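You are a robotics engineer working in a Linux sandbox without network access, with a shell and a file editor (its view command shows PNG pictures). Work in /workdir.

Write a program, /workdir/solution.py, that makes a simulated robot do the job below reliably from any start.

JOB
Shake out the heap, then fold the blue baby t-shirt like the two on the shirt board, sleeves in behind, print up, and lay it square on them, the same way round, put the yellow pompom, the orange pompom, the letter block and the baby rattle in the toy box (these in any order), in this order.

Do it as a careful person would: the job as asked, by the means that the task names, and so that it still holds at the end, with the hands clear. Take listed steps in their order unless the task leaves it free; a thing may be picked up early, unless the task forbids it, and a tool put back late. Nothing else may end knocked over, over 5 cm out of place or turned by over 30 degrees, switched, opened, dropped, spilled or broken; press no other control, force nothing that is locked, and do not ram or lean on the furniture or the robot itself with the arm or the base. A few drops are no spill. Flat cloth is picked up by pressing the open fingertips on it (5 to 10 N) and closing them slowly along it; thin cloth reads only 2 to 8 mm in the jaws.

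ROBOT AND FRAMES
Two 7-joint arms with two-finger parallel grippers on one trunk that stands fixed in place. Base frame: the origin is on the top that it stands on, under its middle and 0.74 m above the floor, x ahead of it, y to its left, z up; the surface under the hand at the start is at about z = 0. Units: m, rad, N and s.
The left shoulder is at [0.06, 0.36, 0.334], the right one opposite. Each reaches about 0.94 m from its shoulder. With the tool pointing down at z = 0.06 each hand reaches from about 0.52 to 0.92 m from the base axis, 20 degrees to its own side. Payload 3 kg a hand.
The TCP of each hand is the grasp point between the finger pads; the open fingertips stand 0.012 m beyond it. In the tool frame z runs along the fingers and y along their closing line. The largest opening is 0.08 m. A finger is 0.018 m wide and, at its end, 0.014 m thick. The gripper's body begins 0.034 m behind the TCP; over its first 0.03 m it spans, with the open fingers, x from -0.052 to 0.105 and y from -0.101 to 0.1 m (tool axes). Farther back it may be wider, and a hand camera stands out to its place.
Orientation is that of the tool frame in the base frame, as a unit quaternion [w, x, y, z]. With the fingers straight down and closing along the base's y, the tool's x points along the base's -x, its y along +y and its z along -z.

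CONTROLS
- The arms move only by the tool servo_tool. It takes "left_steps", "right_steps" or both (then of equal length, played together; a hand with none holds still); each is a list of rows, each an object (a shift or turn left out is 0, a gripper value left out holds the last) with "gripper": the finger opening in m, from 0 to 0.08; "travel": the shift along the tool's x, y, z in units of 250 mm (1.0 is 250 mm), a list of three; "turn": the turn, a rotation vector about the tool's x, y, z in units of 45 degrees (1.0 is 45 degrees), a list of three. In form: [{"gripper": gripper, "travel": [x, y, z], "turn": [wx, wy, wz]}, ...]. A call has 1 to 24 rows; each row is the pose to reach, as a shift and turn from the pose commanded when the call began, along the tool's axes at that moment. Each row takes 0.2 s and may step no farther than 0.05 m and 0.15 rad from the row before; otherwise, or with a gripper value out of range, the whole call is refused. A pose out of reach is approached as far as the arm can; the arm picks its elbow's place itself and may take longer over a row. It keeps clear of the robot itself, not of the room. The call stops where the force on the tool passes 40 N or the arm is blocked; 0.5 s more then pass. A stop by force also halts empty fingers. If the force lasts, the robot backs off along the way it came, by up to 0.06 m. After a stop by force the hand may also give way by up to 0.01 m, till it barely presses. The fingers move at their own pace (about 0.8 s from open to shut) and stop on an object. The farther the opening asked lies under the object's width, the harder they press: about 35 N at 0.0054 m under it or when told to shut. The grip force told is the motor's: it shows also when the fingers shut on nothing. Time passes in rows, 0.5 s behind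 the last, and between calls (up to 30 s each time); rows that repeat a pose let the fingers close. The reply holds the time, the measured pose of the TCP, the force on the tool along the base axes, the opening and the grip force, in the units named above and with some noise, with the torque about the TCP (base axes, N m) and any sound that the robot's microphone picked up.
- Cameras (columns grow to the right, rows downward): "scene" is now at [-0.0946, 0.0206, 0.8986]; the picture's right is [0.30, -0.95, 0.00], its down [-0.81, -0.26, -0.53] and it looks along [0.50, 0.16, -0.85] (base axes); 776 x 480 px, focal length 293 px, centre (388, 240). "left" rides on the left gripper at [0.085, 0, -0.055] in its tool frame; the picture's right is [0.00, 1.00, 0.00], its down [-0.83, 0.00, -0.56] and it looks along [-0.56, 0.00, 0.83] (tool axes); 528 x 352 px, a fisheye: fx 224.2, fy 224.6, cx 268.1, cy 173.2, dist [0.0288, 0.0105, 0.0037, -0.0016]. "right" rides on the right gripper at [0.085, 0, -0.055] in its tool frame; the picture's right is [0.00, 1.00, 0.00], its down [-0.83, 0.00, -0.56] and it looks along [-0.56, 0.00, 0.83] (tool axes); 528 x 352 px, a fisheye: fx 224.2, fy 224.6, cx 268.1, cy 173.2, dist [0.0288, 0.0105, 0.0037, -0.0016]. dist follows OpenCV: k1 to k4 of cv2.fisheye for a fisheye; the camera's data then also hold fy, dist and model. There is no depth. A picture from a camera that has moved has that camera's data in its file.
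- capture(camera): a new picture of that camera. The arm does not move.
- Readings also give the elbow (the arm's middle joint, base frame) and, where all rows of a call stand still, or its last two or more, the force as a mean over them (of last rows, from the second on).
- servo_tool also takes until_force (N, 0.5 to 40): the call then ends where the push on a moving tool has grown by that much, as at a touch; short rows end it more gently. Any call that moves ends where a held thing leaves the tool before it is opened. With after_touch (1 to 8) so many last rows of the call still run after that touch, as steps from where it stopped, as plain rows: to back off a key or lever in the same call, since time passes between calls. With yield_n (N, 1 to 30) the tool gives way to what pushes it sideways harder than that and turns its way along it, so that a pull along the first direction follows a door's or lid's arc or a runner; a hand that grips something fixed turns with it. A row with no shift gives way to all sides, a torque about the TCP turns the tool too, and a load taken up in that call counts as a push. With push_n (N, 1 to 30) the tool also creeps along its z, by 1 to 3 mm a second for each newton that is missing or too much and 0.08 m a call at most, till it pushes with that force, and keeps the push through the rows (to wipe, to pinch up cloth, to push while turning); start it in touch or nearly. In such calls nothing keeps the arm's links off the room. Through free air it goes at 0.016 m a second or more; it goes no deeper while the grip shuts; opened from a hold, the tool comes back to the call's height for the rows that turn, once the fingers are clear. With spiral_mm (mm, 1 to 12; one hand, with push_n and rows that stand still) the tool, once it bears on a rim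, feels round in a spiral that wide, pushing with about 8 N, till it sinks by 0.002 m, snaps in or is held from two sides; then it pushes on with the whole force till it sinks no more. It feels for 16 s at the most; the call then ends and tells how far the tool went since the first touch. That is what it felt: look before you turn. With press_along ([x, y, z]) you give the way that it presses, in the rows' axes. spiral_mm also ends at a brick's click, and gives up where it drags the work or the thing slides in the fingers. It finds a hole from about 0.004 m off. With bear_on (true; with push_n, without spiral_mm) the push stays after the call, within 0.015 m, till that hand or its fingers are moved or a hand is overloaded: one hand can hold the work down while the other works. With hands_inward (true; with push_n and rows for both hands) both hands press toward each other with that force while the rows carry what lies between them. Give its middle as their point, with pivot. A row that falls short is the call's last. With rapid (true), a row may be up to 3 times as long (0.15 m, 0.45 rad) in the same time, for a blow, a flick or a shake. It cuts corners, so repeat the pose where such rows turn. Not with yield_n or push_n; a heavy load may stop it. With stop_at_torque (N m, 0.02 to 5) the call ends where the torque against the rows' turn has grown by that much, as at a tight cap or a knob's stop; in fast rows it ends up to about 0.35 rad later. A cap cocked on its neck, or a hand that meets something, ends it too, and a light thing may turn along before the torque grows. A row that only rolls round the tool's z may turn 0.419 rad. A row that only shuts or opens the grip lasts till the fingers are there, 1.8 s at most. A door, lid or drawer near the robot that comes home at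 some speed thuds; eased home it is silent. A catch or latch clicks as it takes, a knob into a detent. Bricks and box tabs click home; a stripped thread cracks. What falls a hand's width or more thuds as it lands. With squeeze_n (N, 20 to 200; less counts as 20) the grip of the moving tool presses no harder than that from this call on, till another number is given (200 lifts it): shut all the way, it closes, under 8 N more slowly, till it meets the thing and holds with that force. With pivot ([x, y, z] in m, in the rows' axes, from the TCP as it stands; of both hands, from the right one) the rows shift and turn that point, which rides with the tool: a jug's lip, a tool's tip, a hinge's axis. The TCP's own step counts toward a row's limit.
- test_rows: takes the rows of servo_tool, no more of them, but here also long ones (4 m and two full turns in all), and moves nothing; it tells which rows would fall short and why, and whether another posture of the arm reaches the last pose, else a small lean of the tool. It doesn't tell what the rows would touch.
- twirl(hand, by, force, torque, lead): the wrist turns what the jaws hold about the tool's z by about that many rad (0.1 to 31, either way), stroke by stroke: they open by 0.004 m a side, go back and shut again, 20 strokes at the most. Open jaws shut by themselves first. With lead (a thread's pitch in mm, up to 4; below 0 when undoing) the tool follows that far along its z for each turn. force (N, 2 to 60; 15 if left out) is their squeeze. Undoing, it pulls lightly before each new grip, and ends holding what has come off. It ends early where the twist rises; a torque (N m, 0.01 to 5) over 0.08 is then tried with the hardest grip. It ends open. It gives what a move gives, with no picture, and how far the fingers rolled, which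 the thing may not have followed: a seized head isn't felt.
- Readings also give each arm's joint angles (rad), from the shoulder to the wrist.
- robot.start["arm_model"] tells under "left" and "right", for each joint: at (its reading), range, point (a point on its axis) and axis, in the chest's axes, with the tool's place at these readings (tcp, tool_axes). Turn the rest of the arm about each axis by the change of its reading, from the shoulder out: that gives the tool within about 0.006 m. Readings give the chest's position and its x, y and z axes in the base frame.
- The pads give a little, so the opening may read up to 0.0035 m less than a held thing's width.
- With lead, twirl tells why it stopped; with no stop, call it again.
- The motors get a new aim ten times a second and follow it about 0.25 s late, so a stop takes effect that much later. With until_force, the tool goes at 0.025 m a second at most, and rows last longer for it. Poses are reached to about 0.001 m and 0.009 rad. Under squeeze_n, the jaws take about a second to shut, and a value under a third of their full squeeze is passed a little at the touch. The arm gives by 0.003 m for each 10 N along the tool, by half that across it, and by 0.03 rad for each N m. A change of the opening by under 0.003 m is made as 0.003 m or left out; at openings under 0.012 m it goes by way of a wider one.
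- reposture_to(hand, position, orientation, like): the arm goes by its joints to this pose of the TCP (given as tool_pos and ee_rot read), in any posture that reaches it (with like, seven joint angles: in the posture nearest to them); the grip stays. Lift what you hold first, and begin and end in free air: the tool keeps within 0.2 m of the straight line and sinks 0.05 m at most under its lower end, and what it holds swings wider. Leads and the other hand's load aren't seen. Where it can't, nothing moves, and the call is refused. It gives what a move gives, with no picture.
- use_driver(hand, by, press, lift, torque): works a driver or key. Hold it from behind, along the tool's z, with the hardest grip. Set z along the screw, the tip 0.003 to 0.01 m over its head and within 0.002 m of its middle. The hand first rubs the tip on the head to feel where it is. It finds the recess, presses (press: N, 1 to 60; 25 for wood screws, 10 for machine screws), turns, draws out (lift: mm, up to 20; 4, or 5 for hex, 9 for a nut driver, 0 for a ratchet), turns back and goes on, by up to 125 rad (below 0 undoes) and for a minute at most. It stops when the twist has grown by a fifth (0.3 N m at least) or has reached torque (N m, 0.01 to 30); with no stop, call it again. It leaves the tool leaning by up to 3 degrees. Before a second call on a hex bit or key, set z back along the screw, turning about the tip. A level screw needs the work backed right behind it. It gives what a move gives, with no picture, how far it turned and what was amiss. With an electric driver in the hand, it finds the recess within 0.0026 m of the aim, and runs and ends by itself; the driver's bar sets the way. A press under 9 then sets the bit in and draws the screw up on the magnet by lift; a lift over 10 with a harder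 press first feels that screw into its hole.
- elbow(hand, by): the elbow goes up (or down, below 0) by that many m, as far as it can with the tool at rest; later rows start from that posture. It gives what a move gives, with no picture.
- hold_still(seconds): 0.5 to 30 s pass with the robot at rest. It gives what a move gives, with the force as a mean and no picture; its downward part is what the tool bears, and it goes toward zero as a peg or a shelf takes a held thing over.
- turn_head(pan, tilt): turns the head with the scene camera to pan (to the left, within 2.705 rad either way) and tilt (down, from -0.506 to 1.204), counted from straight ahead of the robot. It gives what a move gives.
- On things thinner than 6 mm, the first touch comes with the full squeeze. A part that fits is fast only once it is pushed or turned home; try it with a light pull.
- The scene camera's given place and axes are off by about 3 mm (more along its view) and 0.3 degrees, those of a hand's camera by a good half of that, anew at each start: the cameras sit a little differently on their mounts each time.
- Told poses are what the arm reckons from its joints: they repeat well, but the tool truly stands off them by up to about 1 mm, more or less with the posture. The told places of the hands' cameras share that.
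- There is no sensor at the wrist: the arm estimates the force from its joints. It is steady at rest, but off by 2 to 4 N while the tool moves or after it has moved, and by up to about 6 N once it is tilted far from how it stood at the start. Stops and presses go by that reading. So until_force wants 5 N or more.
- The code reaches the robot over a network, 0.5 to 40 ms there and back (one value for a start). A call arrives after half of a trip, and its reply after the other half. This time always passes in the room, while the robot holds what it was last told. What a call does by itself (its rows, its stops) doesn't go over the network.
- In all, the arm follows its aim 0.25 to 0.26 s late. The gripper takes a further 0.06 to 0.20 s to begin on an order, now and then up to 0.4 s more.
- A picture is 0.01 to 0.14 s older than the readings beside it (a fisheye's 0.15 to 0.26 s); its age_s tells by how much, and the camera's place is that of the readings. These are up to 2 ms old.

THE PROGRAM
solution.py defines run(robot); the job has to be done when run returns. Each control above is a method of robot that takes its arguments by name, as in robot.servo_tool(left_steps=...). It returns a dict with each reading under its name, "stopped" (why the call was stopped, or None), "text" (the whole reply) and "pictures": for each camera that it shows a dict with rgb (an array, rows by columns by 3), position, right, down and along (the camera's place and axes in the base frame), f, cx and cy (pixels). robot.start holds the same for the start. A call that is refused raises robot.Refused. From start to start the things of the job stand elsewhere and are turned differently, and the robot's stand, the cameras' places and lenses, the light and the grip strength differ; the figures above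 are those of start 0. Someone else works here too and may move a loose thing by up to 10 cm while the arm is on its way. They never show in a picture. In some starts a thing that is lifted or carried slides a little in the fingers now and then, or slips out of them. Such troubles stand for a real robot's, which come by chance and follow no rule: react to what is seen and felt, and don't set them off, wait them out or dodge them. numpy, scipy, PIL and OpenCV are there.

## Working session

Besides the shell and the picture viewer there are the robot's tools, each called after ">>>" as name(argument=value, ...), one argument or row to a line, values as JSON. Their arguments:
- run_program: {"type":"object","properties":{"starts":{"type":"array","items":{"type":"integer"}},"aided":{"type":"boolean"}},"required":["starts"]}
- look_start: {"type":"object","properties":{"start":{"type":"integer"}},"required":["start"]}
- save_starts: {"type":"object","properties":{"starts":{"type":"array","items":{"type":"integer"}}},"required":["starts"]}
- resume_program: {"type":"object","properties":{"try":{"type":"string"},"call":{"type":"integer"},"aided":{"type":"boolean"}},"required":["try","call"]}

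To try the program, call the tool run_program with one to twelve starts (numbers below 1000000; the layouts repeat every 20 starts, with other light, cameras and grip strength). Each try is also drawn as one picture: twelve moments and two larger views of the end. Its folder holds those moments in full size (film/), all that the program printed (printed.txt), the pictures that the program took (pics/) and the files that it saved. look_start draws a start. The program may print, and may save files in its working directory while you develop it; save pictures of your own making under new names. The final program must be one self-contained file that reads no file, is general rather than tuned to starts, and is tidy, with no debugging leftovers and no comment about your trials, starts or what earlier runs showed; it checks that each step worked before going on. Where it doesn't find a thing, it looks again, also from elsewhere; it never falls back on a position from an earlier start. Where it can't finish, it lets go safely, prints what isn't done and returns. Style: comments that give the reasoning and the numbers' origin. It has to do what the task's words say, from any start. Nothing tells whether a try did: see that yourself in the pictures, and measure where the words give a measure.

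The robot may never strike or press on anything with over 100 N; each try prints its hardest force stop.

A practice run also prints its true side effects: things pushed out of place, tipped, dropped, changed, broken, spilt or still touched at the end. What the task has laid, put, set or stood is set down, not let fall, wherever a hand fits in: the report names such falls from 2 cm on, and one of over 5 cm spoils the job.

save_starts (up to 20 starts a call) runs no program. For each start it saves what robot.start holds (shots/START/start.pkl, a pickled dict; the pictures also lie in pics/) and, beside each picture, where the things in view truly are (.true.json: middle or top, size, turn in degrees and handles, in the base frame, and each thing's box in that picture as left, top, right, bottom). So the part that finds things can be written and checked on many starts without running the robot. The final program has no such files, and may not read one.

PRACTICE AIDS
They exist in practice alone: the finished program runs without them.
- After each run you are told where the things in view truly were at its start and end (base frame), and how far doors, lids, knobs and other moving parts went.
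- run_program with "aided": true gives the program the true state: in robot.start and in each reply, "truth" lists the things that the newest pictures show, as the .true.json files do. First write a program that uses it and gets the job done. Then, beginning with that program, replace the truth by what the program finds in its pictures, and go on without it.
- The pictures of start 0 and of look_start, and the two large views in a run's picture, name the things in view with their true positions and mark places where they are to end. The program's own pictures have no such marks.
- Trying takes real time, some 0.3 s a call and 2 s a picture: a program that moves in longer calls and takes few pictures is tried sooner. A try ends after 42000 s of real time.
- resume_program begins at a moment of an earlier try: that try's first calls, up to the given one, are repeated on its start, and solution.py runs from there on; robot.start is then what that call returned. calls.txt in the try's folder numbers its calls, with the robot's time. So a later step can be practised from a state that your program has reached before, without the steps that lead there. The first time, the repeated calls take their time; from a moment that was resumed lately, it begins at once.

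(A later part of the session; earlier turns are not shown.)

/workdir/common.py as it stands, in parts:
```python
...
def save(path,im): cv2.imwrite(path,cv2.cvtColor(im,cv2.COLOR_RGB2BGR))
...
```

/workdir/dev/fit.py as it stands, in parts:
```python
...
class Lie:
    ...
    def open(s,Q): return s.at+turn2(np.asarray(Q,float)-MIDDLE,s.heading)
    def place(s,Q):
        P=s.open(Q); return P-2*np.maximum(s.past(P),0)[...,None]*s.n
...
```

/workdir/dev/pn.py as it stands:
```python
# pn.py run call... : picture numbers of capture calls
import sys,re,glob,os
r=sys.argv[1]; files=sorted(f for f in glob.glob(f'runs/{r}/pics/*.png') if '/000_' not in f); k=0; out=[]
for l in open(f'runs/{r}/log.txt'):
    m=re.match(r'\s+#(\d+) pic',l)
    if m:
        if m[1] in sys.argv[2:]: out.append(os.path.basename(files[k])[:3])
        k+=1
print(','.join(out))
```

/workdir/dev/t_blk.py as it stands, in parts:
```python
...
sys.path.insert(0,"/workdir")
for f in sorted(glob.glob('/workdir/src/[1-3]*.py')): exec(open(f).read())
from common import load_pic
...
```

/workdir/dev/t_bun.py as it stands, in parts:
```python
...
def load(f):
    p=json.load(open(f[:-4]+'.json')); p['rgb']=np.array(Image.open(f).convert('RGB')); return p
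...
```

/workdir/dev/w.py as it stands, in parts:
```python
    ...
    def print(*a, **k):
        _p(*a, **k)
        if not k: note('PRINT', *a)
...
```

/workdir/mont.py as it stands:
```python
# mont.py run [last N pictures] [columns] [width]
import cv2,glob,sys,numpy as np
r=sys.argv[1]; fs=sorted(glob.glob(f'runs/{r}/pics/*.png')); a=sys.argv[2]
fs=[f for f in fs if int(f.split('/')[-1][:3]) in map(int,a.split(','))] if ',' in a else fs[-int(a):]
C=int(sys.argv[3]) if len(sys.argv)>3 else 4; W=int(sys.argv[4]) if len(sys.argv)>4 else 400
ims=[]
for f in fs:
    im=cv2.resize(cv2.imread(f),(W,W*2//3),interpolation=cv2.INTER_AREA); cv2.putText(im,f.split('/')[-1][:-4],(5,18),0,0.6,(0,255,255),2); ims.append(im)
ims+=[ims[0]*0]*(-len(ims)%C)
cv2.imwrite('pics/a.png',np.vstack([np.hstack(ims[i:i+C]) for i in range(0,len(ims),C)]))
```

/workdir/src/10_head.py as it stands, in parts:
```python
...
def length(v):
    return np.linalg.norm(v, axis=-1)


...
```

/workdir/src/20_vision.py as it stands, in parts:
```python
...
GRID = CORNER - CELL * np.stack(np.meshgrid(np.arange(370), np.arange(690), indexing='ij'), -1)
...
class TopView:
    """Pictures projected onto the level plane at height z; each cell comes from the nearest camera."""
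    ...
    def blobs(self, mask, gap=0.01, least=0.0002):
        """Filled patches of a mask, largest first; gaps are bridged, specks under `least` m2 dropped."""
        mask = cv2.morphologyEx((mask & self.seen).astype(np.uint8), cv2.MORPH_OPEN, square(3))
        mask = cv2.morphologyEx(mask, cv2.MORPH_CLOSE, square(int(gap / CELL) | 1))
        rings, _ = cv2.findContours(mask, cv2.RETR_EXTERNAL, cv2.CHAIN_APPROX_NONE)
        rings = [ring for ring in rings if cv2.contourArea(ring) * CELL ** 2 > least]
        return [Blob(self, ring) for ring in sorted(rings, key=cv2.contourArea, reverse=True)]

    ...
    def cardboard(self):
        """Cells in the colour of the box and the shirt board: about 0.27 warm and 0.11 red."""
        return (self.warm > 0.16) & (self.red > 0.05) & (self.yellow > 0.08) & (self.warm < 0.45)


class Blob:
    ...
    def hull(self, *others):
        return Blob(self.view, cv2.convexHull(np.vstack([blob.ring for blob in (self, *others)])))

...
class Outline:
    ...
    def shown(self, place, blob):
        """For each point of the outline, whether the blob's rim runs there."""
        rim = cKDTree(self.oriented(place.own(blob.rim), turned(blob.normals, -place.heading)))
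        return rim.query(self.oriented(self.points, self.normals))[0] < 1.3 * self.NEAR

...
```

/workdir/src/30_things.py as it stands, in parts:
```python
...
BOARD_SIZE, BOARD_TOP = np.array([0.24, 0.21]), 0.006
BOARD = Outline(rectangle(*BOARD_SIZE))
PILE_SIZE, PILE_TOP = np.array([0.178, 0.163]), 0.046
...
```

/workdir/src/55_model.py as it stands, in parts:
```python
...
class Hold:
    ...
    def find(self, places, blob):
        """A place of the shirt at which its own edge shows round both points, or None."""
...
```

View /workdir/pics/b.png

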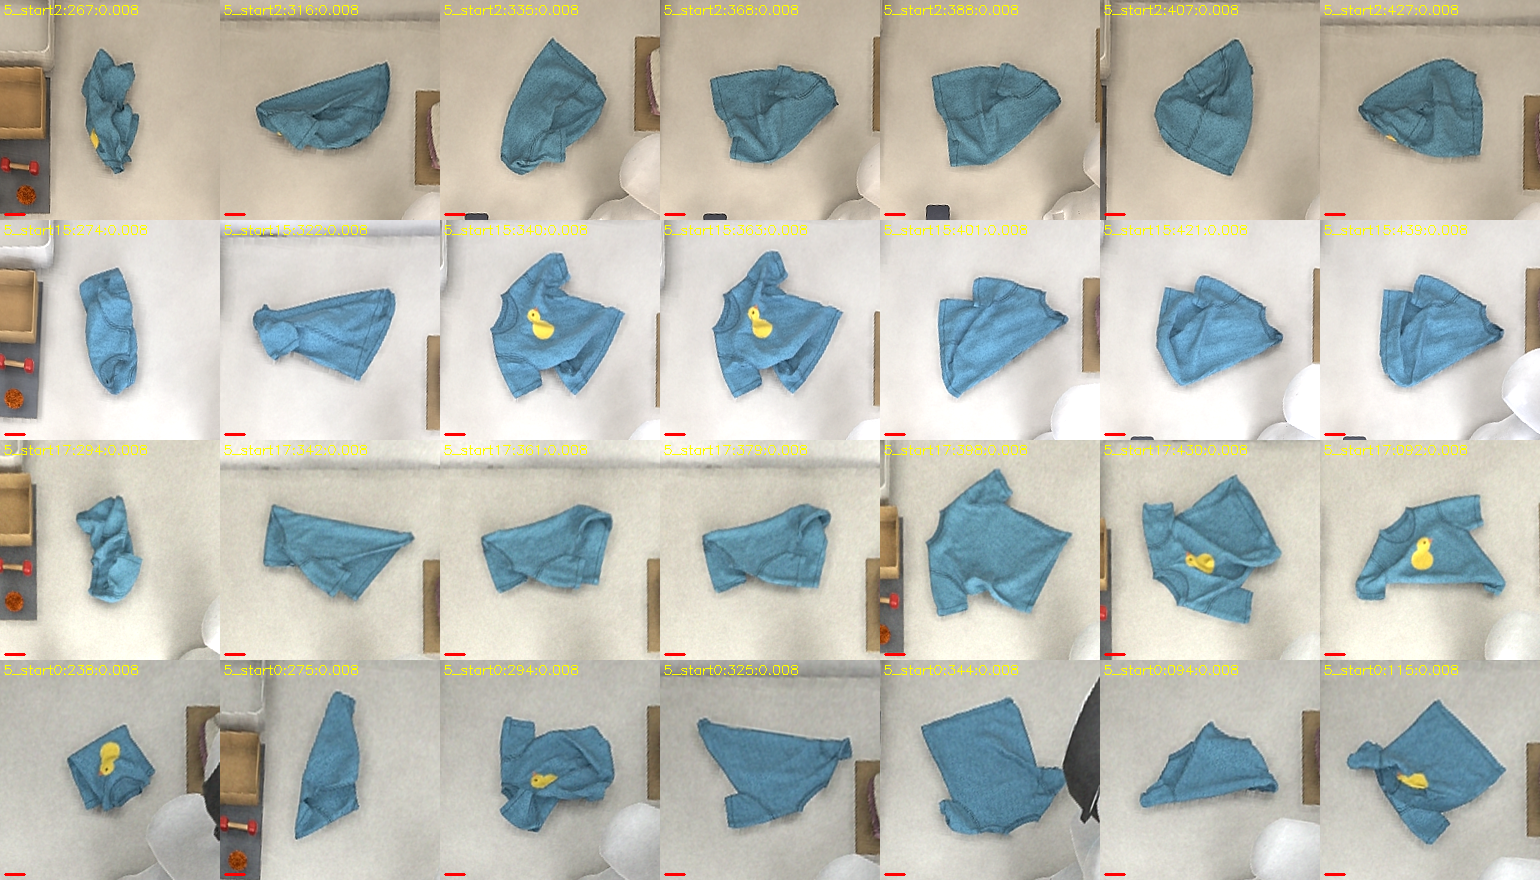

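View /workdir/pics/a.png

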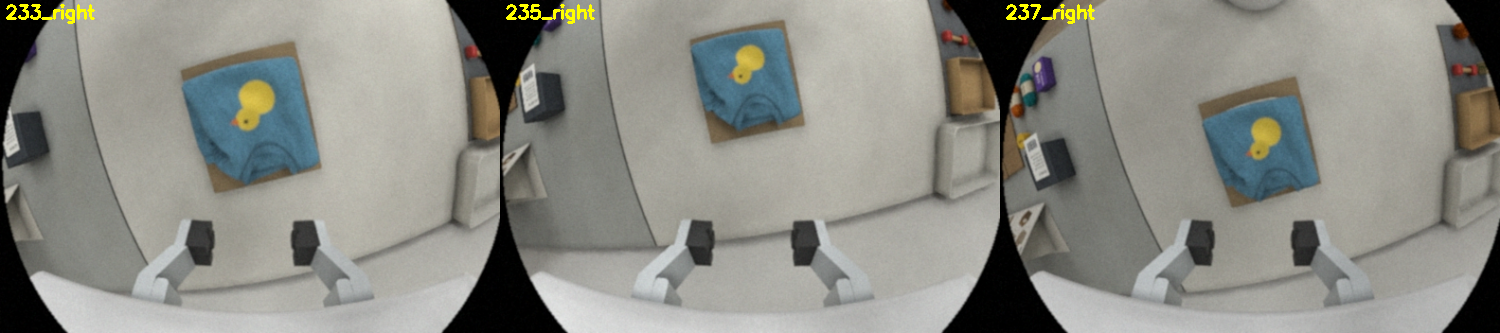

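```bash
cd /workdir; cat > dev/stat_open.py <<'E'
import re,glob,sys
rows=[]
for f in sorted(glob.glob('runs/0[2-9]*/log.txt')):
    if int(f[5:8])<int(sys.argv[1]): continue
    prev=None; act=None; folded=False
    for l in open(f):
        m=re.match(r'open_out: area (\S+) shown (\S+) flat (\S+) up (\S+) holds (\[.*?\])',l)
        if m:
            cur=(float(m[1]),float(m[2]),m[3],m[5])
            if prev and act: rows.append((act,prev,cur,f[5:-8],folded))
            prev=cur; act=None
        elif l.startswith('lay_out'): act='hold'+l.split()[1]
        elif l.startswith('stretch to'): act='stretch'
        elif l.startswith('SETBACK'): act=None
        elif l.startswith('side'): prev=None; folded=True
for r in sorted(rows,key=lambda r:(r[0],r[1][0])):
    if r[0]=='stretch' or r[1][0]<0.078: print(r[0],r[1][0],r[1][1],r[1][3],'->',r[2][0],r[2][1],r[2][2][0],r[3],'refold' if r[4] else '')
E
python3 dev/stat_open.py 27
```

```text
hold0 0.0408 0.19 [0, 2, 3] -> 0.081 0.46 F 043_start1 
hold0 0.0505 0.27 [0] -> 0.0503 0.34 F 045_start17 refold
hold0 0.051 0.35 [0, 2] -> 0.0505 0.27 F 045_start17 refold
hold0 0.0531 0.34 [0] -> 0.0706 0.31 F 027_start7 
hold0 0.0551 0.31 [0, 1] -> 0.0582 0.34 F 045_start2 refold
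hold0 0.0569 0.24 [0] -> 0.0572 0.27 F 045_start15 refold
hold0 0.0586 0.22 [0, 1] -> 0.0569 0.24 F 045_start15 refold
hold0 0.0598 0.47 [0] -> 0.0886 0.7 T 037_start0 
hold0 0.0614 0.51 [0, 3] -> 0.093 0.78 T 045_start15 
hold0 0.0632 0.51 [0, 3] -> 0.0892 0.66 T 043_start10 
hold0 0.0667 0.57 [0, 2] -> 0.0868 0.72 T 038_start3 
hold0 0.0686 0.32 [0, 2, 3] -> 0.0924 0.82 T 027_start7 
hold0 0.07 0.55 [0, 2, 3] -> 0.0883 0.73 T 043_start10 refold
hold0 0.0711 0.53 [0, 3] -> 0.0886 0.69 T 045_start19 
hold0 0.0719 0.39 [0, 1, 2, 3] -> 0.0858 0.68 T 045_start7 
hold1 0.0377 0.2 [1] -> 0.0579 0.28 F 045_start0 refold
hold1 0.0397 0.23 [1] -> 0.0692 0.44 F 045_start0 
hold1 0.0476 0.24 [1] -> 0.0554 0.28 F 045_start2 refold
hold1 0.0478 0.31 [0, 1, 2] -> 0.0719 0.39 F 045_start7 
hold1 0.0537 0.49 [1, 3] -> 0.0754 0.4 F 043_start1 refold
hold1 0.0554 0.28 [1] -> 0.0551 0.31 F 045_start2 refold
hold1 0.0559 0.4 [1] -> 0.0854 0.53 F 037_start11 
hold1 0.0571 0.28 [1] -> 0.0557 0.28 F 045_start2 refold
hold1 0.0582 0.34 [0, 1] -> 0.0571 0.28 F 045_start2 refold
hold1 0.0587 0.5 [1, 2] -> 0.0853 0.56 F 037_start7 
hold1 0.0588 0.51 [1, 3] -> 0.0841 0.61 F 037_start17 
hold1 0.0591 0.45 [1] -> 0.0902 0.74 T 045_start19 refold
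hold1 0.0593 0.5 [1, 3] -> 0.0891 0.7 T 045_start17 
hold1 0.0595 0.53 [1, 3] -> 0.0873 0.62 T 043_start4 
hold1 0.0599 0.49 [1, 2] -> 0.0864 0.59 F 043_start6 refold
hold1 0.0605 0.51 [1] -> 0.0884 0.61 T 037_start5 
hold1 0.0608 0.51 [1, 3] -> 0.085 0.57 F 027_start3 
hold1 0.0612 0.49 [1, 3] -> 0.091 0.71 T 027_start18 
hold1 0.0613 0.45 [1, 3] -> 0.0806 0.47 F 045_start0 refold
hold1 0.0617 0.54 [1] -> 0.0906 0.68 T 038_start5 
hold1 0.0625 0.48 [1, 2] -> 0.0878 0.74 T 038_start8 
hold1 0.0626 0.54 [1, 2] -> 0.0851 0.61 F 045_start11 
hold1 0.0632 0.56 [1, 2] -> 0.0859 0.61 F 043_start6 
hold1 0.0633 0.53 [1, 3] -> 0.0892 0.65 T 027_start2 
hold1 0.0633 0.56 [1, 3] -> 0.0903 0.67 T 037_start2 
hold1 0.0651 0.47 [1, 3] -> 0.0886 0.62 F 038_start13 
hold1 0.0653 0.57 [1, 2] -> 0.0887 0.71 T 043_start9 
hold1 0.0658 0.52 [1, 3] -> 0.0862 0.59 F 045_start16 
hold1 0.066 0.57 [1, 3] -> 0.0887 0.68 T 045_start2 
hold1 0.0664 0.57 [1, 2] -> 0.0914 0.8 F 043_start14 
hold1 0.0673 0.59 [1, 2] -> 0.0827 0.47 F 045_start11 refold
hold1 0.0704 0.48 [1] -> 0.0879 0.67 T 038_start18 
hold1 0.0706 0.31 [0, 1] -> 0.0686 0.32 F 027_start7 
hold2 0.0511 0.43 [2] -> 0.0869 0.74 F 027_start0 
hold2 0.0512 0.35 [2] -> 0.0922 0.84 T 038_start12 
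hold2 0.0546 0.42 [1, 2] -> 0.0704 0.48 F 038_start18 
hold2 0.0692 0.39 [2, 3] -> 0.0861 0.57 F 045_start16 refold
hold3 0.0445 0.31 [3] -> 0.0692 0.39 F 045_start16 refold
hold3 0.0503 0.34 [3] -> 0.0818 0.49 F 045_start17 refold
hold3 0.0519 0.35 [3] -> 0.0732 0.32 F 045_start15 refold
hold3 0.0692 0.44 [0, 3] -> 0.0924 0.86 T 045_start0 
stretch 0.0203 0.16 [] -> 0.0434 0.26 F 037_start7 
stretch 0.0203 0.14 [] -> 0.0478 0.31 F 045_start7 
stretch 0.0204 0.14 [] -> 0.0531 0.34 F 027_start7 
stretch 0.0204 0.13 [] -> 0.0658 0.52 F 045_start16 
stretch 0.0205 0.14 [] -> 0.0512 0.35 F 038_start12 
stretch 0.0206 0.13 [] -> 0.0667 0.47 F 027_start8 
stretch 0.0206 0.13 [] -> 0.0625 0.48 F 038_start8 
stretch 0.0206 0.14 [] -> 0.0664 0.57 F 043_start14 
stretch 0.0207 0.13 [] -> 0.0559 0.4 F 037_start11 
stretch 0.0207 0.13 [] -> 0.0626 0.54 F 045_start11 
stretch 0.0209 0.14 [] -> 0.0608 0.51 F 027_start3 
stretch 0.0209 0.16 [] -> 0.0598 0.47 F 037_start0 
stretch 0.0209 0.13 [] -> 0.0667 0.57 F 038_start3 
stretch 0.0209 0.16 [] -> 0.0397 0.23 F 045_start0 
stretch 0.021 0.16 [] -> 0.0609 0.46 F 027_start0 
stretch 0.021 0.12 [] -> 0.0653 0.57 F 043_start9 
stretch 0.0211 0.16 [] -> 0.0612 0.49 F 027_start18 
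stretch 0.0211 0.16 [] -> 0.0319 0.29 F 038_start18 
stretch 0.0212 0.15 [] -> 0.0711 0.53 F 045_start19 
stretch 0.0213 0.17 [] -> 0.0651 0.47 F 038_start13 
stretch 0.0213 0.16 [] -> 0.0408 0.19 F 043_start1 
stretch 0.0213 0.16 [] -> 0.0632 0.51 F 043_start10 
stretch 0.0213 0.16 [] -> 0.0632 0.56 F 043_start6 
stretch 0.0214 0.14 [] -> 0.0595 0.53 F 043_start4 
stretch 0.0214 0.15 [] -> 0.0614 0.51 F 045_start15 
stretch 0.0234 0.23 [] -> 0.0599 0.49 F 043_start6 refold
stretch 0.0242 0.22 [0, 1] -> 0.07 0.55 F 043_start10 refold
stretch 0.0244 0.17 [] -> 0.066 0.57 F 045_start2 
stretch 0.0245 0.17 [] -> 0.0633 0.53 F 027_start2 
stretch 0.0245 0.17 [] -> 0.0633 0.56 F 037_start2 
stretch 0.0246 0.18 [] -> 0.0605 0.51 F 037_start5 
stretch 0.0246 0.18 [] -> 0.0617 0.54 F 038_start5 
stretch 0.0248 0.18 [] -> 0.0588 0.51 F 037_start17 
stretch 0.0249 0.18 [] -> 0.0593 0.5 F 045_start17 
stretch 0.0271 0.25 [0] -> 0.051 0.35 F 045_start17 refold
stretch 0.0275 0.23 [] -> 0.0537 0.49 F 043_start1 refold
stretch 0.0287 0.25 [1] -> 0.0476 0.24 F 045_start2 refold
stretch 0.0302 0.23 [] -> 0.0673 0.59 F 045_start11 refold
stretch 0.0319 0.29 [0] -> 0.0576 0.47 F 038_start18 
stretch 0.0334 0.26 [0, 1] -> 0.0519 0.35 F 045_start15 refold
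stretch 0.0341 0.22 [] -> 0.0591 0.45 F 045_start19 refold
stretch 0.0434 0.26 [] -> 0.0587 0.5 F 037_start7 
stretch 0.0579 0.28 [] -> 0.0613 0.45 F 045_start0 refold
stretch 0.0609 0.46 [0, 3] -> 0.0511 0.43 F 027_start0 
stretch 0.0699 0.34 [1, 3] -> 0.0586 0.22 F 045_start15 refold
```

```bash
cd /workdir; cat > /tmp/t.py <<'E'
import sys,glob,json
for f in sorted(glob.glob('/workdir/src/[1-3]*.py')): exec(open(f).read())
from PIL import Image
tiles=[]
for n in (233,235,237):
    f=f'runs/045_start19/pics/{n}_right'
    p=json.load(open(f+'.json')); p['rgb']=np.array(Image.open(f+'.png').convert('RGB'))
    view, top = TopView([p], 0.005), TopView([p], PILE_TOP)
    for duck in top.blobs(top.duck(), least=0.0008):
        pieces = view.blobs(view.cardboard() & (length(GRID - duck.centre) < 0.21), least=0.0001)
        board=pieces[0].hull(*pieces); place=BOARD.find(board)[0]
        print(n,duck.centre,[round(q.area,4) for q in pieces],board.area/BOARD_SIZE.prod(),BOARD.shown(place,board).mean(),place.at,np.degrees(place.heading))
    im=view.rgb.clip(0,255).astype(np.uint8).copy(); im2=im.copy(); im2[view.cardboard()]=(255,0,0)
    tiles+=[im[110:280,390:560],im2[110:280,390:560]]
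    print(view.warm[150,470],view.red[150,470],view.yellow[150,470])
Image.fromarray(np.hstack(tiles)).resize((1530,255)).save('pics/a.png')
E
python3 /tmp/t.py
```

```text
233 [ 0.38832456 -0.43416374] [0.0013, 0.0009, 0.0005, 0.0003] 0.3780158730158731 0.32222222222222224 [ 0.376074   -0.51605328] 145.37932785864788
-0.28787345 -0.19935144 -0.09391139
235 [ 0.38500467 -0.43385381] [0.0027, 0.0007, 0.0003, 0.0003] 0.45047619047619053 0.3055555555555556 [ 0.40650434 -0.436224  ] 0.42137811188883784
-0.27263278 -0.18821183 -0.08898712
237 [ 0.39108232 -0.43360976] [0.0018, 0.0009, 0.0005, 0.0004, 0.0004] 0.5712698412698413 0.4777777777777778 [ 0.41652605 -0.43592647] 0.3149964145832681
-0.27985469 -0.19666377 -0.08803615
```

View /workdir/pics/a.png

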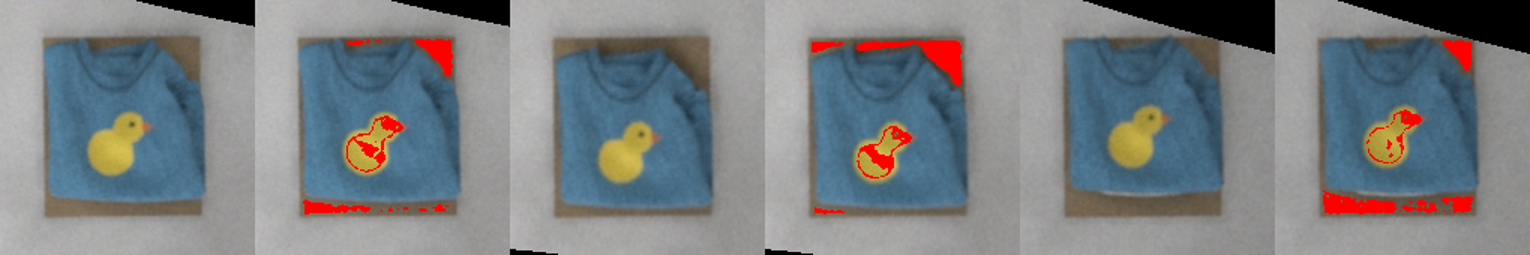

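```bash
cd /workdir; for s in 0 11; do grep -B26 -A12 'not in view' runs/045_start$s/log.txt | grep -v 'truth' | cut -c1-150; done; grep -B8 -A8 'no edge of the shirt' runs/045_start11/log.txt | grep -v truth | cut -c1-200;  grep -B12 -A3 'were sent: None' runs/045_start15/log.txt | grep -v truth | cut -c1-250; grep -B14 -A3 'SETBACK.*other arm' runs/045_start16/log.txt | grep -v truth | cut -c1-250
```

```text
   #211 pic right
   #212 [4701s t=333.9] 3 r:[0.498,-0.326,0.045] Fz-0 w48.3 e0.60  
   #213 [4742s t=335.9] 4 until_force r:[0.499,-0.325,0.021] Fz3 w48.3 e0.58 stopped in row 4 (right hand): the force on the tool changed by as much a
   #214 [4797s t=337.8] 7 push_n r:[0.477,-0.319,0.02] Fz7 w4.9 e0.59  
   #215 [4826s t=338.5] 1 r:[0.476,-0.319,0.021] Fz5 w4.9 e0.59  
   #216 [4915s t=342.0] 15 r:[0.449,-0.093,0.529] Fz0 w4.6 e0.62  
   #217 [4956s t=344.0] 7 rapid r:[0.45,-0.093,0.529] Fz0 w4.6 e0.62  
   #218 [5039s t=348.0] 17 r:[0.28,-0.112,0.04] Fz1 w4.6 e0.60  
   #219 [5066s t=348.9] 1 r:[0.279,-0.112,0.04] Fz1 w18.6 e0.60  
   #220 [5110s t=350.6] 6 r:[0.279,-0.113,0.129] Fz0 w39.5 e0.62  
   #222 [5121s t=354.7] 14 l:[0.38,0.36,0.3] Fz1 w39.5 e0.61 r:[0.421,-0.519,0.3] Fz1 w39.5 e0.65  
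   #223 pic scene
   #225 [5131s t=358.6] 13 r:[0.492,-0.105,0.141] Fz1 w39.5 e0.62  
   #226 pic right
   #227 [5146s t=359.8] 3 r:[0.489,-0.105,0.045] Fz1 w39.5 e0.57  
   #228 [5203s t=361.8] 4 until_force r:[0.49,-0.104,0.018] Fz3 w39.5 e0.55 stopped in row 4 (right hand): the force on the tool changed by as much as
   #229 [5263s t=363.7] 7 push_n r:[0.47,-0.107,0.018] Fz6 w4.6 e0.56  
   #230 [5281s t=364.4] 1 r:[0.47,-0.107,0.018] Fz5 w4.6 e0.56  
   #231 [5364s t=368.3] 16 r:[0.268,-0.111,0.549] Fz1 w4.2 e0.56  
   #232 [5400s t=370.2] 7 rapid r:[0.268,-0.112,0.549] Fz-1 w4.2 e0.57  
   #233 [5484s t=374.5] 18 r:[0.651,-0.115,0.05] Fz1 w4.2 e0.45  
   #234 pic scene
SETBACK the shirt is not in view
   #235 [5513s t=375.7] 1 l:[0.379,0.36,0.3] Fz-0 w39.5 e0.61 r:[0.651,-0.114,0.051] Fz1 w40.3 e0.45  
   #237 [5549s t=379.4] 15 l:[0.38,0.36,0.3] Fz-0 w39.5 e0.61 r:[0.419,-0.519,0.3] Fz0 w40.3 e0.61  
   #238 [5556s t=381.6] reposture_to hand position orientation like l:[0.38,0.36,0.3] Fz-0 w39.5 e0.61 r:[0.42,-0.52,0.3] Fz0 w40.3 e0.66  
   #240 [5558s t=382.5] 2 l:[0.38,0.36,0.3] Fz-0 w39.5 e0.61 r:[0.42,-0.521,0.299] Fz-0 w40.3 e0.66  
   #241 pic scene
open_out: area 0.0377 shown 0.2 flat False up False holds [1] at [ 0.513 -0.051] 26.0
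lay_out 1 to [ 0.42  -0.222] 210.0 cost 0.027 best 0.027 crossing [61. 30.]
   #244 [5591s t=392.3] 19 l:[0.321,-0.063,0.14] Fz1 w39.5 e0.63 r:[0.531,-0.18,0.141] Fz0 w40.3 e0.62  
   #245 pic left
   #246 pic right
   #235 test: left hand would fall short: row 3, 4, 5, 6, 7, 8, 9, 10 (row 3: the arm would meet the other arm; short by 0.032 m and 0.07 rad; another
   #236 test: left hand would fall short: row 3, 4, 5, 6, 7, 8, 9, 10 (row 3: the arm would meet the other arm; short by 0.004 m and 0.0 rad; another 
   #237 test: left hand would fall short: row 3, 4, 5, 6, 7, 8, 9, 10 (row 3: the arm would meet the other arm; short by 0.028 m and 0.052 rad; anothe
   #238 test: left hand would fall short: row 3, 4, 5, 6, 7, 8, 9, 10 (row 3: the arm would meet the other arm; short by 0.019 m and 0.052 rad; anothe
   #239 test: left hand would fall short: row 4, 5, 6, 7, 8, 9, 10 (row 4: the arm would meet the other arm; short by 0.112 m and 0.087 rad; another p
   #240 test: left hand would fall short: row 4, 5, 6, 7, 8, 9, 10 (row 4: the arm would meet the other arm; short by 0.137 m and 0.262 rad; another p
   #241 test: left hand would fall short: row 4, 5, 6, 7, 8, 9, 10 (row 4: the arm would meet the other arm; short by 0.117 m and 0.07 rad; another po
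SETBACK no edge of the shirt can be reached
   #242 [4983s t=359.8] 1 l:[0.38,0.36,0.3] Fz0 w40.3 e0.63 r:[0.651,-0.159,0.051] Fz-2 w40.3 e0.49  
   #244 [4992s t=363.2] 14 l:[0.38,0.36,0.3] Fz1 w40.3 e0.63 r:[0.421,-0.52,0.302] Fz-3 w40.3 e0.64  
   #246 [4995s t=364.2] 2 l:[0.38,0.36,0.3] Fz1 w40.3 e0.63 r:[0.421,-0.52,0.301] Fz-2 w40.3 e0.64  
   #247 pic scene
open_out: area 0.0409 shown 0.22 flat False up False holds [] at [ 0.457 -0.218] 357.0
   #249 [5007s t=368.0] 14 r:[0.376,-0.084,0.139] Fz-2 w40.3 e0.57  
   #250 pic right
   #251 [5012s t=369.2] 3 r:[0.381,-0.086,0.045] Fz0 w40.3 e0.53  
   #252 [5039s t=371.3] 4 until_force r:[0.382,-0.086,0.017] Fz3 w40.3 e0.51 stopped in row 4 (right hand): the force on the tool changed by as much a
   #253 [5093s t=373.2] 7 push_n r:[0.382,-0.104,0.016] Fz6 w4.3 e0.51  
   #254 [5115s t=374.0] 1 r:[0.382,-0.105,0.017] Fz1 w4.1 e0.51  
   #255 [5207s t=377.6] 15 r:[0.271,-0.158,0.549] Fz-4 w3.9 e0.57  
   #256 [5249s t=379.6] 7 rapid r:[0.271,-0.158,0.549] Fz-1 w3.9 e0.57  
   #257 [5360s t=384.6] 19 r:[0.651,-0.159,0.051] Fz-3 w3.9 e0.48  
   #258 pic scene
SETBACK the shirt is not in view
   #259 [5391s t=385.9] 1 l:[0.38,0.36,0.3] Fz1 w40.3 e0.63 r:[0.651,-0.159,0.051] Fz-3 w39.9 e0.48  
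   #261 [5410s t=389.6] 14 l:[0.38,0.36,0.3] Fz0 w40.3 e0.63 r:[0.422,-0.52,0.3] Fz0 w39.9 e0.63  
   #262 [5416s t=391.7] reposture_to hand position orientation like l:[0.38,0.36,0.3] Fz-0 w40.3 e0.63 r:[0.421,-0.52,0.3] Fz1 w39.9 e0.66  
   #264 [5419s t=392.8] 2 l:[0.38,0.36,0.301] Fz1 w40.3 e0.63 r:[0.42,-0.519,0.3] Fz0 w39.9 e0.65  
   #265 pic scene
open_out: area 0.0302 shown 0.23 flat False up False holds [] at [ 0.516 -0.272] 249.0
   #266 [5431s t=396.8] 15 l:[0.508,-0.165,0.278] Fz1 w40.3 e0.57  
   #267 pic left
   #269 [5438s t=398.9] 7 l:[0.665,-0.148,0.14] Fz-1 w48.3 e0.41  
   #270 pic left
   #234 test: left hand would fall short: row 4, 5, 6, 7, 8, 9, 10 (row 4: the arm would meet the other arm; short by 0.098 m and 0.157 rad; another posture of the arm reaches the last pose)
   #235 test: left hand would fall short: row 3, 4, 5, 6, 7, 8, 9, 10 (row 3: the arm would meet the other arm; short by 0.032 m and 0.07 rad; another posture of the arm reaches the last pose)
   #236 test: left hand would fall short: row 3, 4, 5, 6, 7, 8, 9, 10 (row 3: the arm would meet the other arm; short by 0.004 m and 0.0 rad; another posture of the arm reaches the last pose)
   #237 test: left hand would fall short: row 3, 4, 5, 6, 7, 8, 9, 10 (row 3: the arm would meet the other arm; short by 0.028 m and 0.052 rad; another posture of the arm reaches the last pose)
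   #238 test: left hand would fall short: row 3, 4, 5, 6, 7, 8, 9, 10 (row 3: the arm would meet the other arm; short by 0.019 m and 0.052 rad; another posture of the arm reaches the last pose)
   #239 test: left hand would fall short: row 4, 5, 6, 7, 8, 9, 10 (row 4: the arm would meet the other arm; short by 0.112 m and 0.087 rad; another posture of the arm reaches the last pose)
   #240 test: left hand would fall short: row 4, 5, 6, 7, 8, 9, 10 (row 4: the arm would meet the other arm; short by 0.137 m and 0.262 rad; another posture of the arm reaches the last pose)
   #241 test: left hand would fall short: row 4, 5, 6, 7, 8, 9, 10 (row 4: the arm would meet the other arm; short by 0.117 m and 0.07 rad; another posture of the arm reaches the last pose)
SETBACK no edge of the shirt can be reached
   #242 [4983s t=359.8] 1 l:[0.38,0.36,0.3] Fz0 w40.3 e0.63 r:[0.651,-0.159,0.051] Fz-2 w40.3 e0.49  
   #244 [4992s t=363.2] 14 l:[0.38,0.36,0.3] Fz1 w40.3 e0.63 r:[0.421,-0.52,0.302] Fz-3 w40.3 e0.64  
   #246 [4995s t=364.2] 2 l:[0.38,0.36,0.3] Fz1 w40.3 e0.63 r:[0.421,-0.52,0.301] Fz-2 w40.3 e0.64  
   #247 pic scene
open_out: area 0.0409 shown 0.22 flat False up False holds [] at [ 0.457 -0.218] 357.0
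   #249 [5007s t=368.0] 14 r:[0.376,-0.084,0.139] Fz-2 w40.3 e0.57  
   #250 pic right
   #413 [9508s t=715.2] 7 push_n l:[0.246,-0.147,0.015] Fz7 w2.4 e0.56 r:[0.354,-0.343,0.017] Fz8 w4.3 e0.56  
   #414 [9529s t=715.9] 1 l:[0.246,-0.147,0.016] Fz3 w2.4 e0.56 r:[0.355,-0.342,0.017] Fz4 w4.3 e0.56  
   #415 [9579s t=717.6] 23 l:[0.247,-0.145,0.142] Fz-0 w2.4 e0.62 r:[0.353,-0.341,0.157] Fz-1 w4.3 e0.58  SHORT
      WHY  | [1.01, 0.25, 0.2, 2.34, -0.14, 0.47, 0.26] [-0.86, -0.76, 1.15, 2.96, 1.0, 0.89, -2.7] [0.13, 0.22, 0.62] [-0.01, -0.16, 0.58]
   #416 [9628s t=720.0] 24 l:[0.247,-0.145,0.156] Fz-1 w2.4 e0.62 r:[0.354,-0.341,0.177] Fz-0 w4.3 e0.59  SHORT
      WHY  | [1.84, 0.26, -0.6, 2.32, 0.27, 0.53, -0.04] [-0.76, -0.76, 1.0, 2.95, 0.87, 0.92, -2.63] [0.07, 0.21, 0.62] [-0.03, -0.18, 0.59]
   #417 [9652s t=721.2] 24 l:[0.246,-0.144,0.18] Fz0 w2.4 e0.63 r:[0.354,-0.343,0.196] Fz-2 w4.3 e0.59  SHORT
      WHY  | [1.86, 0.2, -0.63, 2.32, 0.19, 0.58, 0.01] [-0.76, -0.8, 0.94, 2.93, 0.82, 1.01, -2.63] [0.07, 0.22, 0.63] [-0.04, -0.18, 0.59]
   #418 [9674s t=722.3] 24 l:[0.246,-0.146,0.185] Fz1 w2.4 e0.63 r:[0.354,-0.342,0.196] Fz-1 w4.3 e0.60  SHORT
      WHY  | [1.86, 0.19, -0.63, 2.32, 0.18, 0.59, 0.02] [-0.69, -0.75, 0.86, 2.94, 0.75, 0.96, -2.58] [0.07, 0.23, 0.63] [-0.04, -0.2, 0.6]
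   #419 [9701s t=723.6] 24 l:[0.247,-0.145,0.228] Fz0 w2.4 e0.64 r:[0.354,-0.342,0.235] Fz-0 w4.3 e0.59  SHORT
      WHY  | [1.87, 0.1, -0.65, 2.27, 0.08, 0.72, 0.09] [-0.67, -0.83, 0.76, 2.89, 0.67, 1.11, -2.55] [0.08, 0.25, 0.64] [-0.06, -0.2, 0.59]
SETBACK the hands did not get where they were sent: None
   #420 [9723s t=724.8] 1 l:[0.247,-0.145,0.228] Fz0 w40.4 e0.64  
   #422 [9787s t=728.4] 15 l:[0.379,0.36,0.299] Fz-0 w40.4 e0.54  
   #423 [9824s t=730.6] reposture_to hand position orientation like l:[0.38,0.359,0.3] Fz0 w40.4 e0.63 r:[0.354,-0.342,0.234] Fz-0 w4.3 e0.59  
open_out: area 0.0861 shown 0.57 flat False up True holds [1, 2] at [ 0.455 -0.148] 276.0
   #263 test: left hand would fall short: row 4 (row 4: the arm would meet the other arm; short by 0.059 m and 0.192 rad; another posture of the arm reaches the last pose) right hand would fall short: row 4 (row 4: the arm would meet the other 
   #266 test: left hand would fall short: row 4 (row 4: the arm would meet the other arm; short by 0.059 m and 0.192 rad; another posture of the arm reaches the last pose) right hand would fall short: row 4 (row 4: the arm would meet the other 
lay_out 1 to [ 0.42  -0.194] 210.0 cost 0.048 best 0.048 crossing [-84.  30.]
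   #267 [5642s t=463.5] 20 l:[0.511,-0.186,0.161] Fz-2 w40.3 e0.52 r:[0.36,-0.329,0.164] Fz0 w40.3 e0.62 stopped in row 18 (left hand): the arm was blocked (arm near the other arm); the commanded pose is now the mea SHORT
      WHY  | [0.38, 0.75, 0.67, 1.62, -0.86, 0.93, -1.3] [-0.53, -0.61, 0.9, 3.03, 0.87, 0.6, -0.61] [0.28, 0.22, 0.52] [-0.03, -0.23, 0.62]
   #268 [5649s t=465.7] 7 l:[0.523,-0.228,0.153] Fz-2 w40.3 e0.43 r:[0.356,-0.315,0.152] Fz1 w40.3 e0.62  SHORT
      WHY  | [0.22, 1.17, 1.16, 1.39, -1.39, 1.28, -1.33] [-0.56, -0.62, 1.03, 3.03, 1.0, 0.58, -0.62] [0.34, 0.22, 0.43] [-0.03, -0.22, 0.62]
   #269 [5652s t=466.4] 5 l:[0.523,-0.228,0.153] Fz-1 w40.3 e0.43 r:[0.356,-0.315,0.152] Fz1 w40.3 e0.62 stopped in row 2 (left hand): the arm was blocked (arm near the other arm); the commanded pose is now the meas 
      WHY  | [0.22, 1.17, 1.16, 1.39, -1.38, 1.28, -1.32] [-0.56, -0.62, 1.03, 3.03, 1.0, 0.58, -0.62] [0.34, 0.22, 0.43] [-0.03, -0.22, 0.62]
   #270 [5654s t=467.1] 5 l:[0.523,-0.227,0.153] Fz-2 w40.3 e0.43 r:[0.356,-0.315,0.152] Fz1 w40.3 e0.62 stopped in row 2 (left hand): the arm was blocked (arm near the other arm); the commanded pose is now the meas 
      WHY  | [0.22, 1.17, 1.16, 1.39, -1.38, 1.28, -1.32] [-0.56, -0.62, 1.03, 3.03, 1.0, 0.58, -0.62] [0.34, 0.22, 0.43] [-0.03, -0.22, 0.62]
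   #271 [5656s t=467.8] 5 l:[0.523,-0.227,0.153] Fz-1 w40.3 e0.43 r:[0.356,-0.315,0.152] Fz2 w40.3 e0.62 stopped in row 2 (left hand): the arm was blocked (arm near the other arm); the commanded pose is now the meas 
      WHY  | [0.22, 1.16, 1.16, 1.39, -1.38, 1.28, -1.32] [-0.56, -0.62, 1.03, 3.03, 1.0, 0.58, -0.62] [0.34, 0.22, 0.43] [-0.03, -0.22, 0.62]
SETBACK the hands did not get where they were sent: stopped in row 2 (left hand): the arm was blocked (arm near the other arm); the commanded pose is now the measured one
   #272 [5658s t=468.5] 1 l:[0.523,-0.227,0.153] Fz-1 w40.3 e0.43 r:[0.356,-0.315,0.152] Fz2 w40.3 e0.62  
   #274 [5671s t=473.2] 17 l:[0.382,0.36,0.3] Fz-1 w40.3 e0.49 r:[0.42,-0.52,0.3] Fz-1 w40.3 e0.64  
   #275 [5688s t=479.4] reposture_to hand position orientation like l:[0.38,0.36,0.3] Fz-1 w40.3 e0.63 r:[0.42,-0.52,0.3] Fz-0 w40.3 e0.64  
```

```bash
cd /workdir; a=$(python3 dev/pn.py 045_start0 223 234); b=$(python3 dev/pn.py 045_start11 247 258); echo $a $b; python3 mont.py 045_start0 $a 2 700; cp pics/a.png /tmp/1.png; python3 mont.py 045_start11 $b 2 700; python3 -c "
from PIL import Image
import numpy as np
Image.fromarray(np.vstack([np.array(Image.open(f).convert('RGB')) for f in ('/tmp/1.png','pics/a.png')])).save('pics/a.png')"; grep -B22 '#234 test' runs/045_start11/log.txt | grep -v truth | cut -c1-150;  grep -h 'arm near the other\|were sent' runs/04[3-5]*/log.txt | cut -c1-60 | wc -l
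```

```text
256,268 282,294
   #213 [4670s t=344.9] 4 until_force r:[0.471,-0.21,0.015] Fz-0 w39.7 e0.58 stopped in row 4 (right hand): the force on the tool changed by as much a
   #214 [4713s t=346.9] 7 push_n r:[0.453,-0.207,0.015] Fz6 w2.4 e0.59  
   #215 [4727s t=347.6] 1 r:[0.452,-0.207,0.015] Fz1 w2.4 e0.59  
   #216 [4802s t=351.4] 16 r:[0.27,-0.156,0.549] Fz-2 w2.3 e0.58  
   #217 [4840s t=353.3] 7 rapid r:[0.271,-0.156,0.55] Fz-2 w2.3 e0.58  
   #218 [4922s t=357.7] 19 r:[0.651,-0.159,0.051] Fz-2 w2.3 e0.49  
   #219 pic scene
   #220 test: left hand would fall short: row 4, 5, 6, 7, 8, 9, 10 (row 4: the arm would meet the other arm; short by 0.193 m and 0.279 rad; another p
   #221 test: left hand would fall short: row 4, 5, 6, 7, 8, 9, 10 (row 4: the arm would meet the other arm; short by 0.176 m and 0.367 rad; another p
   #222 test: left hand would fall short: row 3, 4, 5, 6, 7, 8, 9, 10 (row 3: the arm would meet the other arm; short by 0.034 m and 0.0 rad; another 
   #223 test: left hand would fall short: row 4, 5, 6, 7 (row 4: the arm would meet the other arm; short by 0.129 m and 0.192 rad; another posture of 
   #224 test: left hand would fall short: row 4, 5, 6, 7 (row 4: the arm would meet the other arm; short by 0.088 m and 0.175 rad; another posture of 
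   #225 test: left hand would fall short: row 4, 5, 6 (row 4: the arm would meet the other arm; short by 0.056 m and 0.175 rad; another posture of the
   #226 test: left hand would fall short: row 4, 5, 6, 7, 8, 9, 10 (row 4: the arm would meet the other arm; short by 0.161 m and 0.314 rad; another p
   #227 test: left hand would fall short: row 3, 4, 5, 6, 7, 8, 9, 10 (row 3: the arm would meet the other arm; short by 0.043 m and 0.035 rad; anothe
   #228 test: left hand would fall short: row 4, 5, 6, 7 (row 4: the arm would meet the other arm; short by 0.071 m and 0.14 rad; another posture of t
   #229 test: left hand would fall short: row 3, 4, 5, 6, 7, 8, 9, 10 (row 3: the arm would meet the other arm; short by 0.044 m and 0.052 rad; anothe
   #230 test: left hand would fall short: row 4, 5, 6, 7, 8, 9, 10 (row 4: the arm would meet the other arm; short by 0.077 m and 0.14 rad; another po
   #231 test: left hand would fall short: row 3, 4, 5, 6, 7, 8, 9, 10 (row 3: the arm would meet the other arm; short by 0.044 m and 0.07 rad; another
   #232 test: left hand would fall short: row 4, 5, 6, 7, 8, 9, 10 (row 4: the arm would meet the other arm; short by 0.078 m and 0.122 rad; another p
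   #233 test: left hand would fall short: row 3, 4, 5, 6, 7, 8, 9, 10 (row 3: the arm would meet the other arm; short by 0.041 m and 0.087 rad; anothe
   #234 test: left hand would fall short: row 4, 5, 6, 7, 8, 9, 10 (row 4: the arm would meet the other arm; short by 0.098 m and 0.157 rad; another p
15
```

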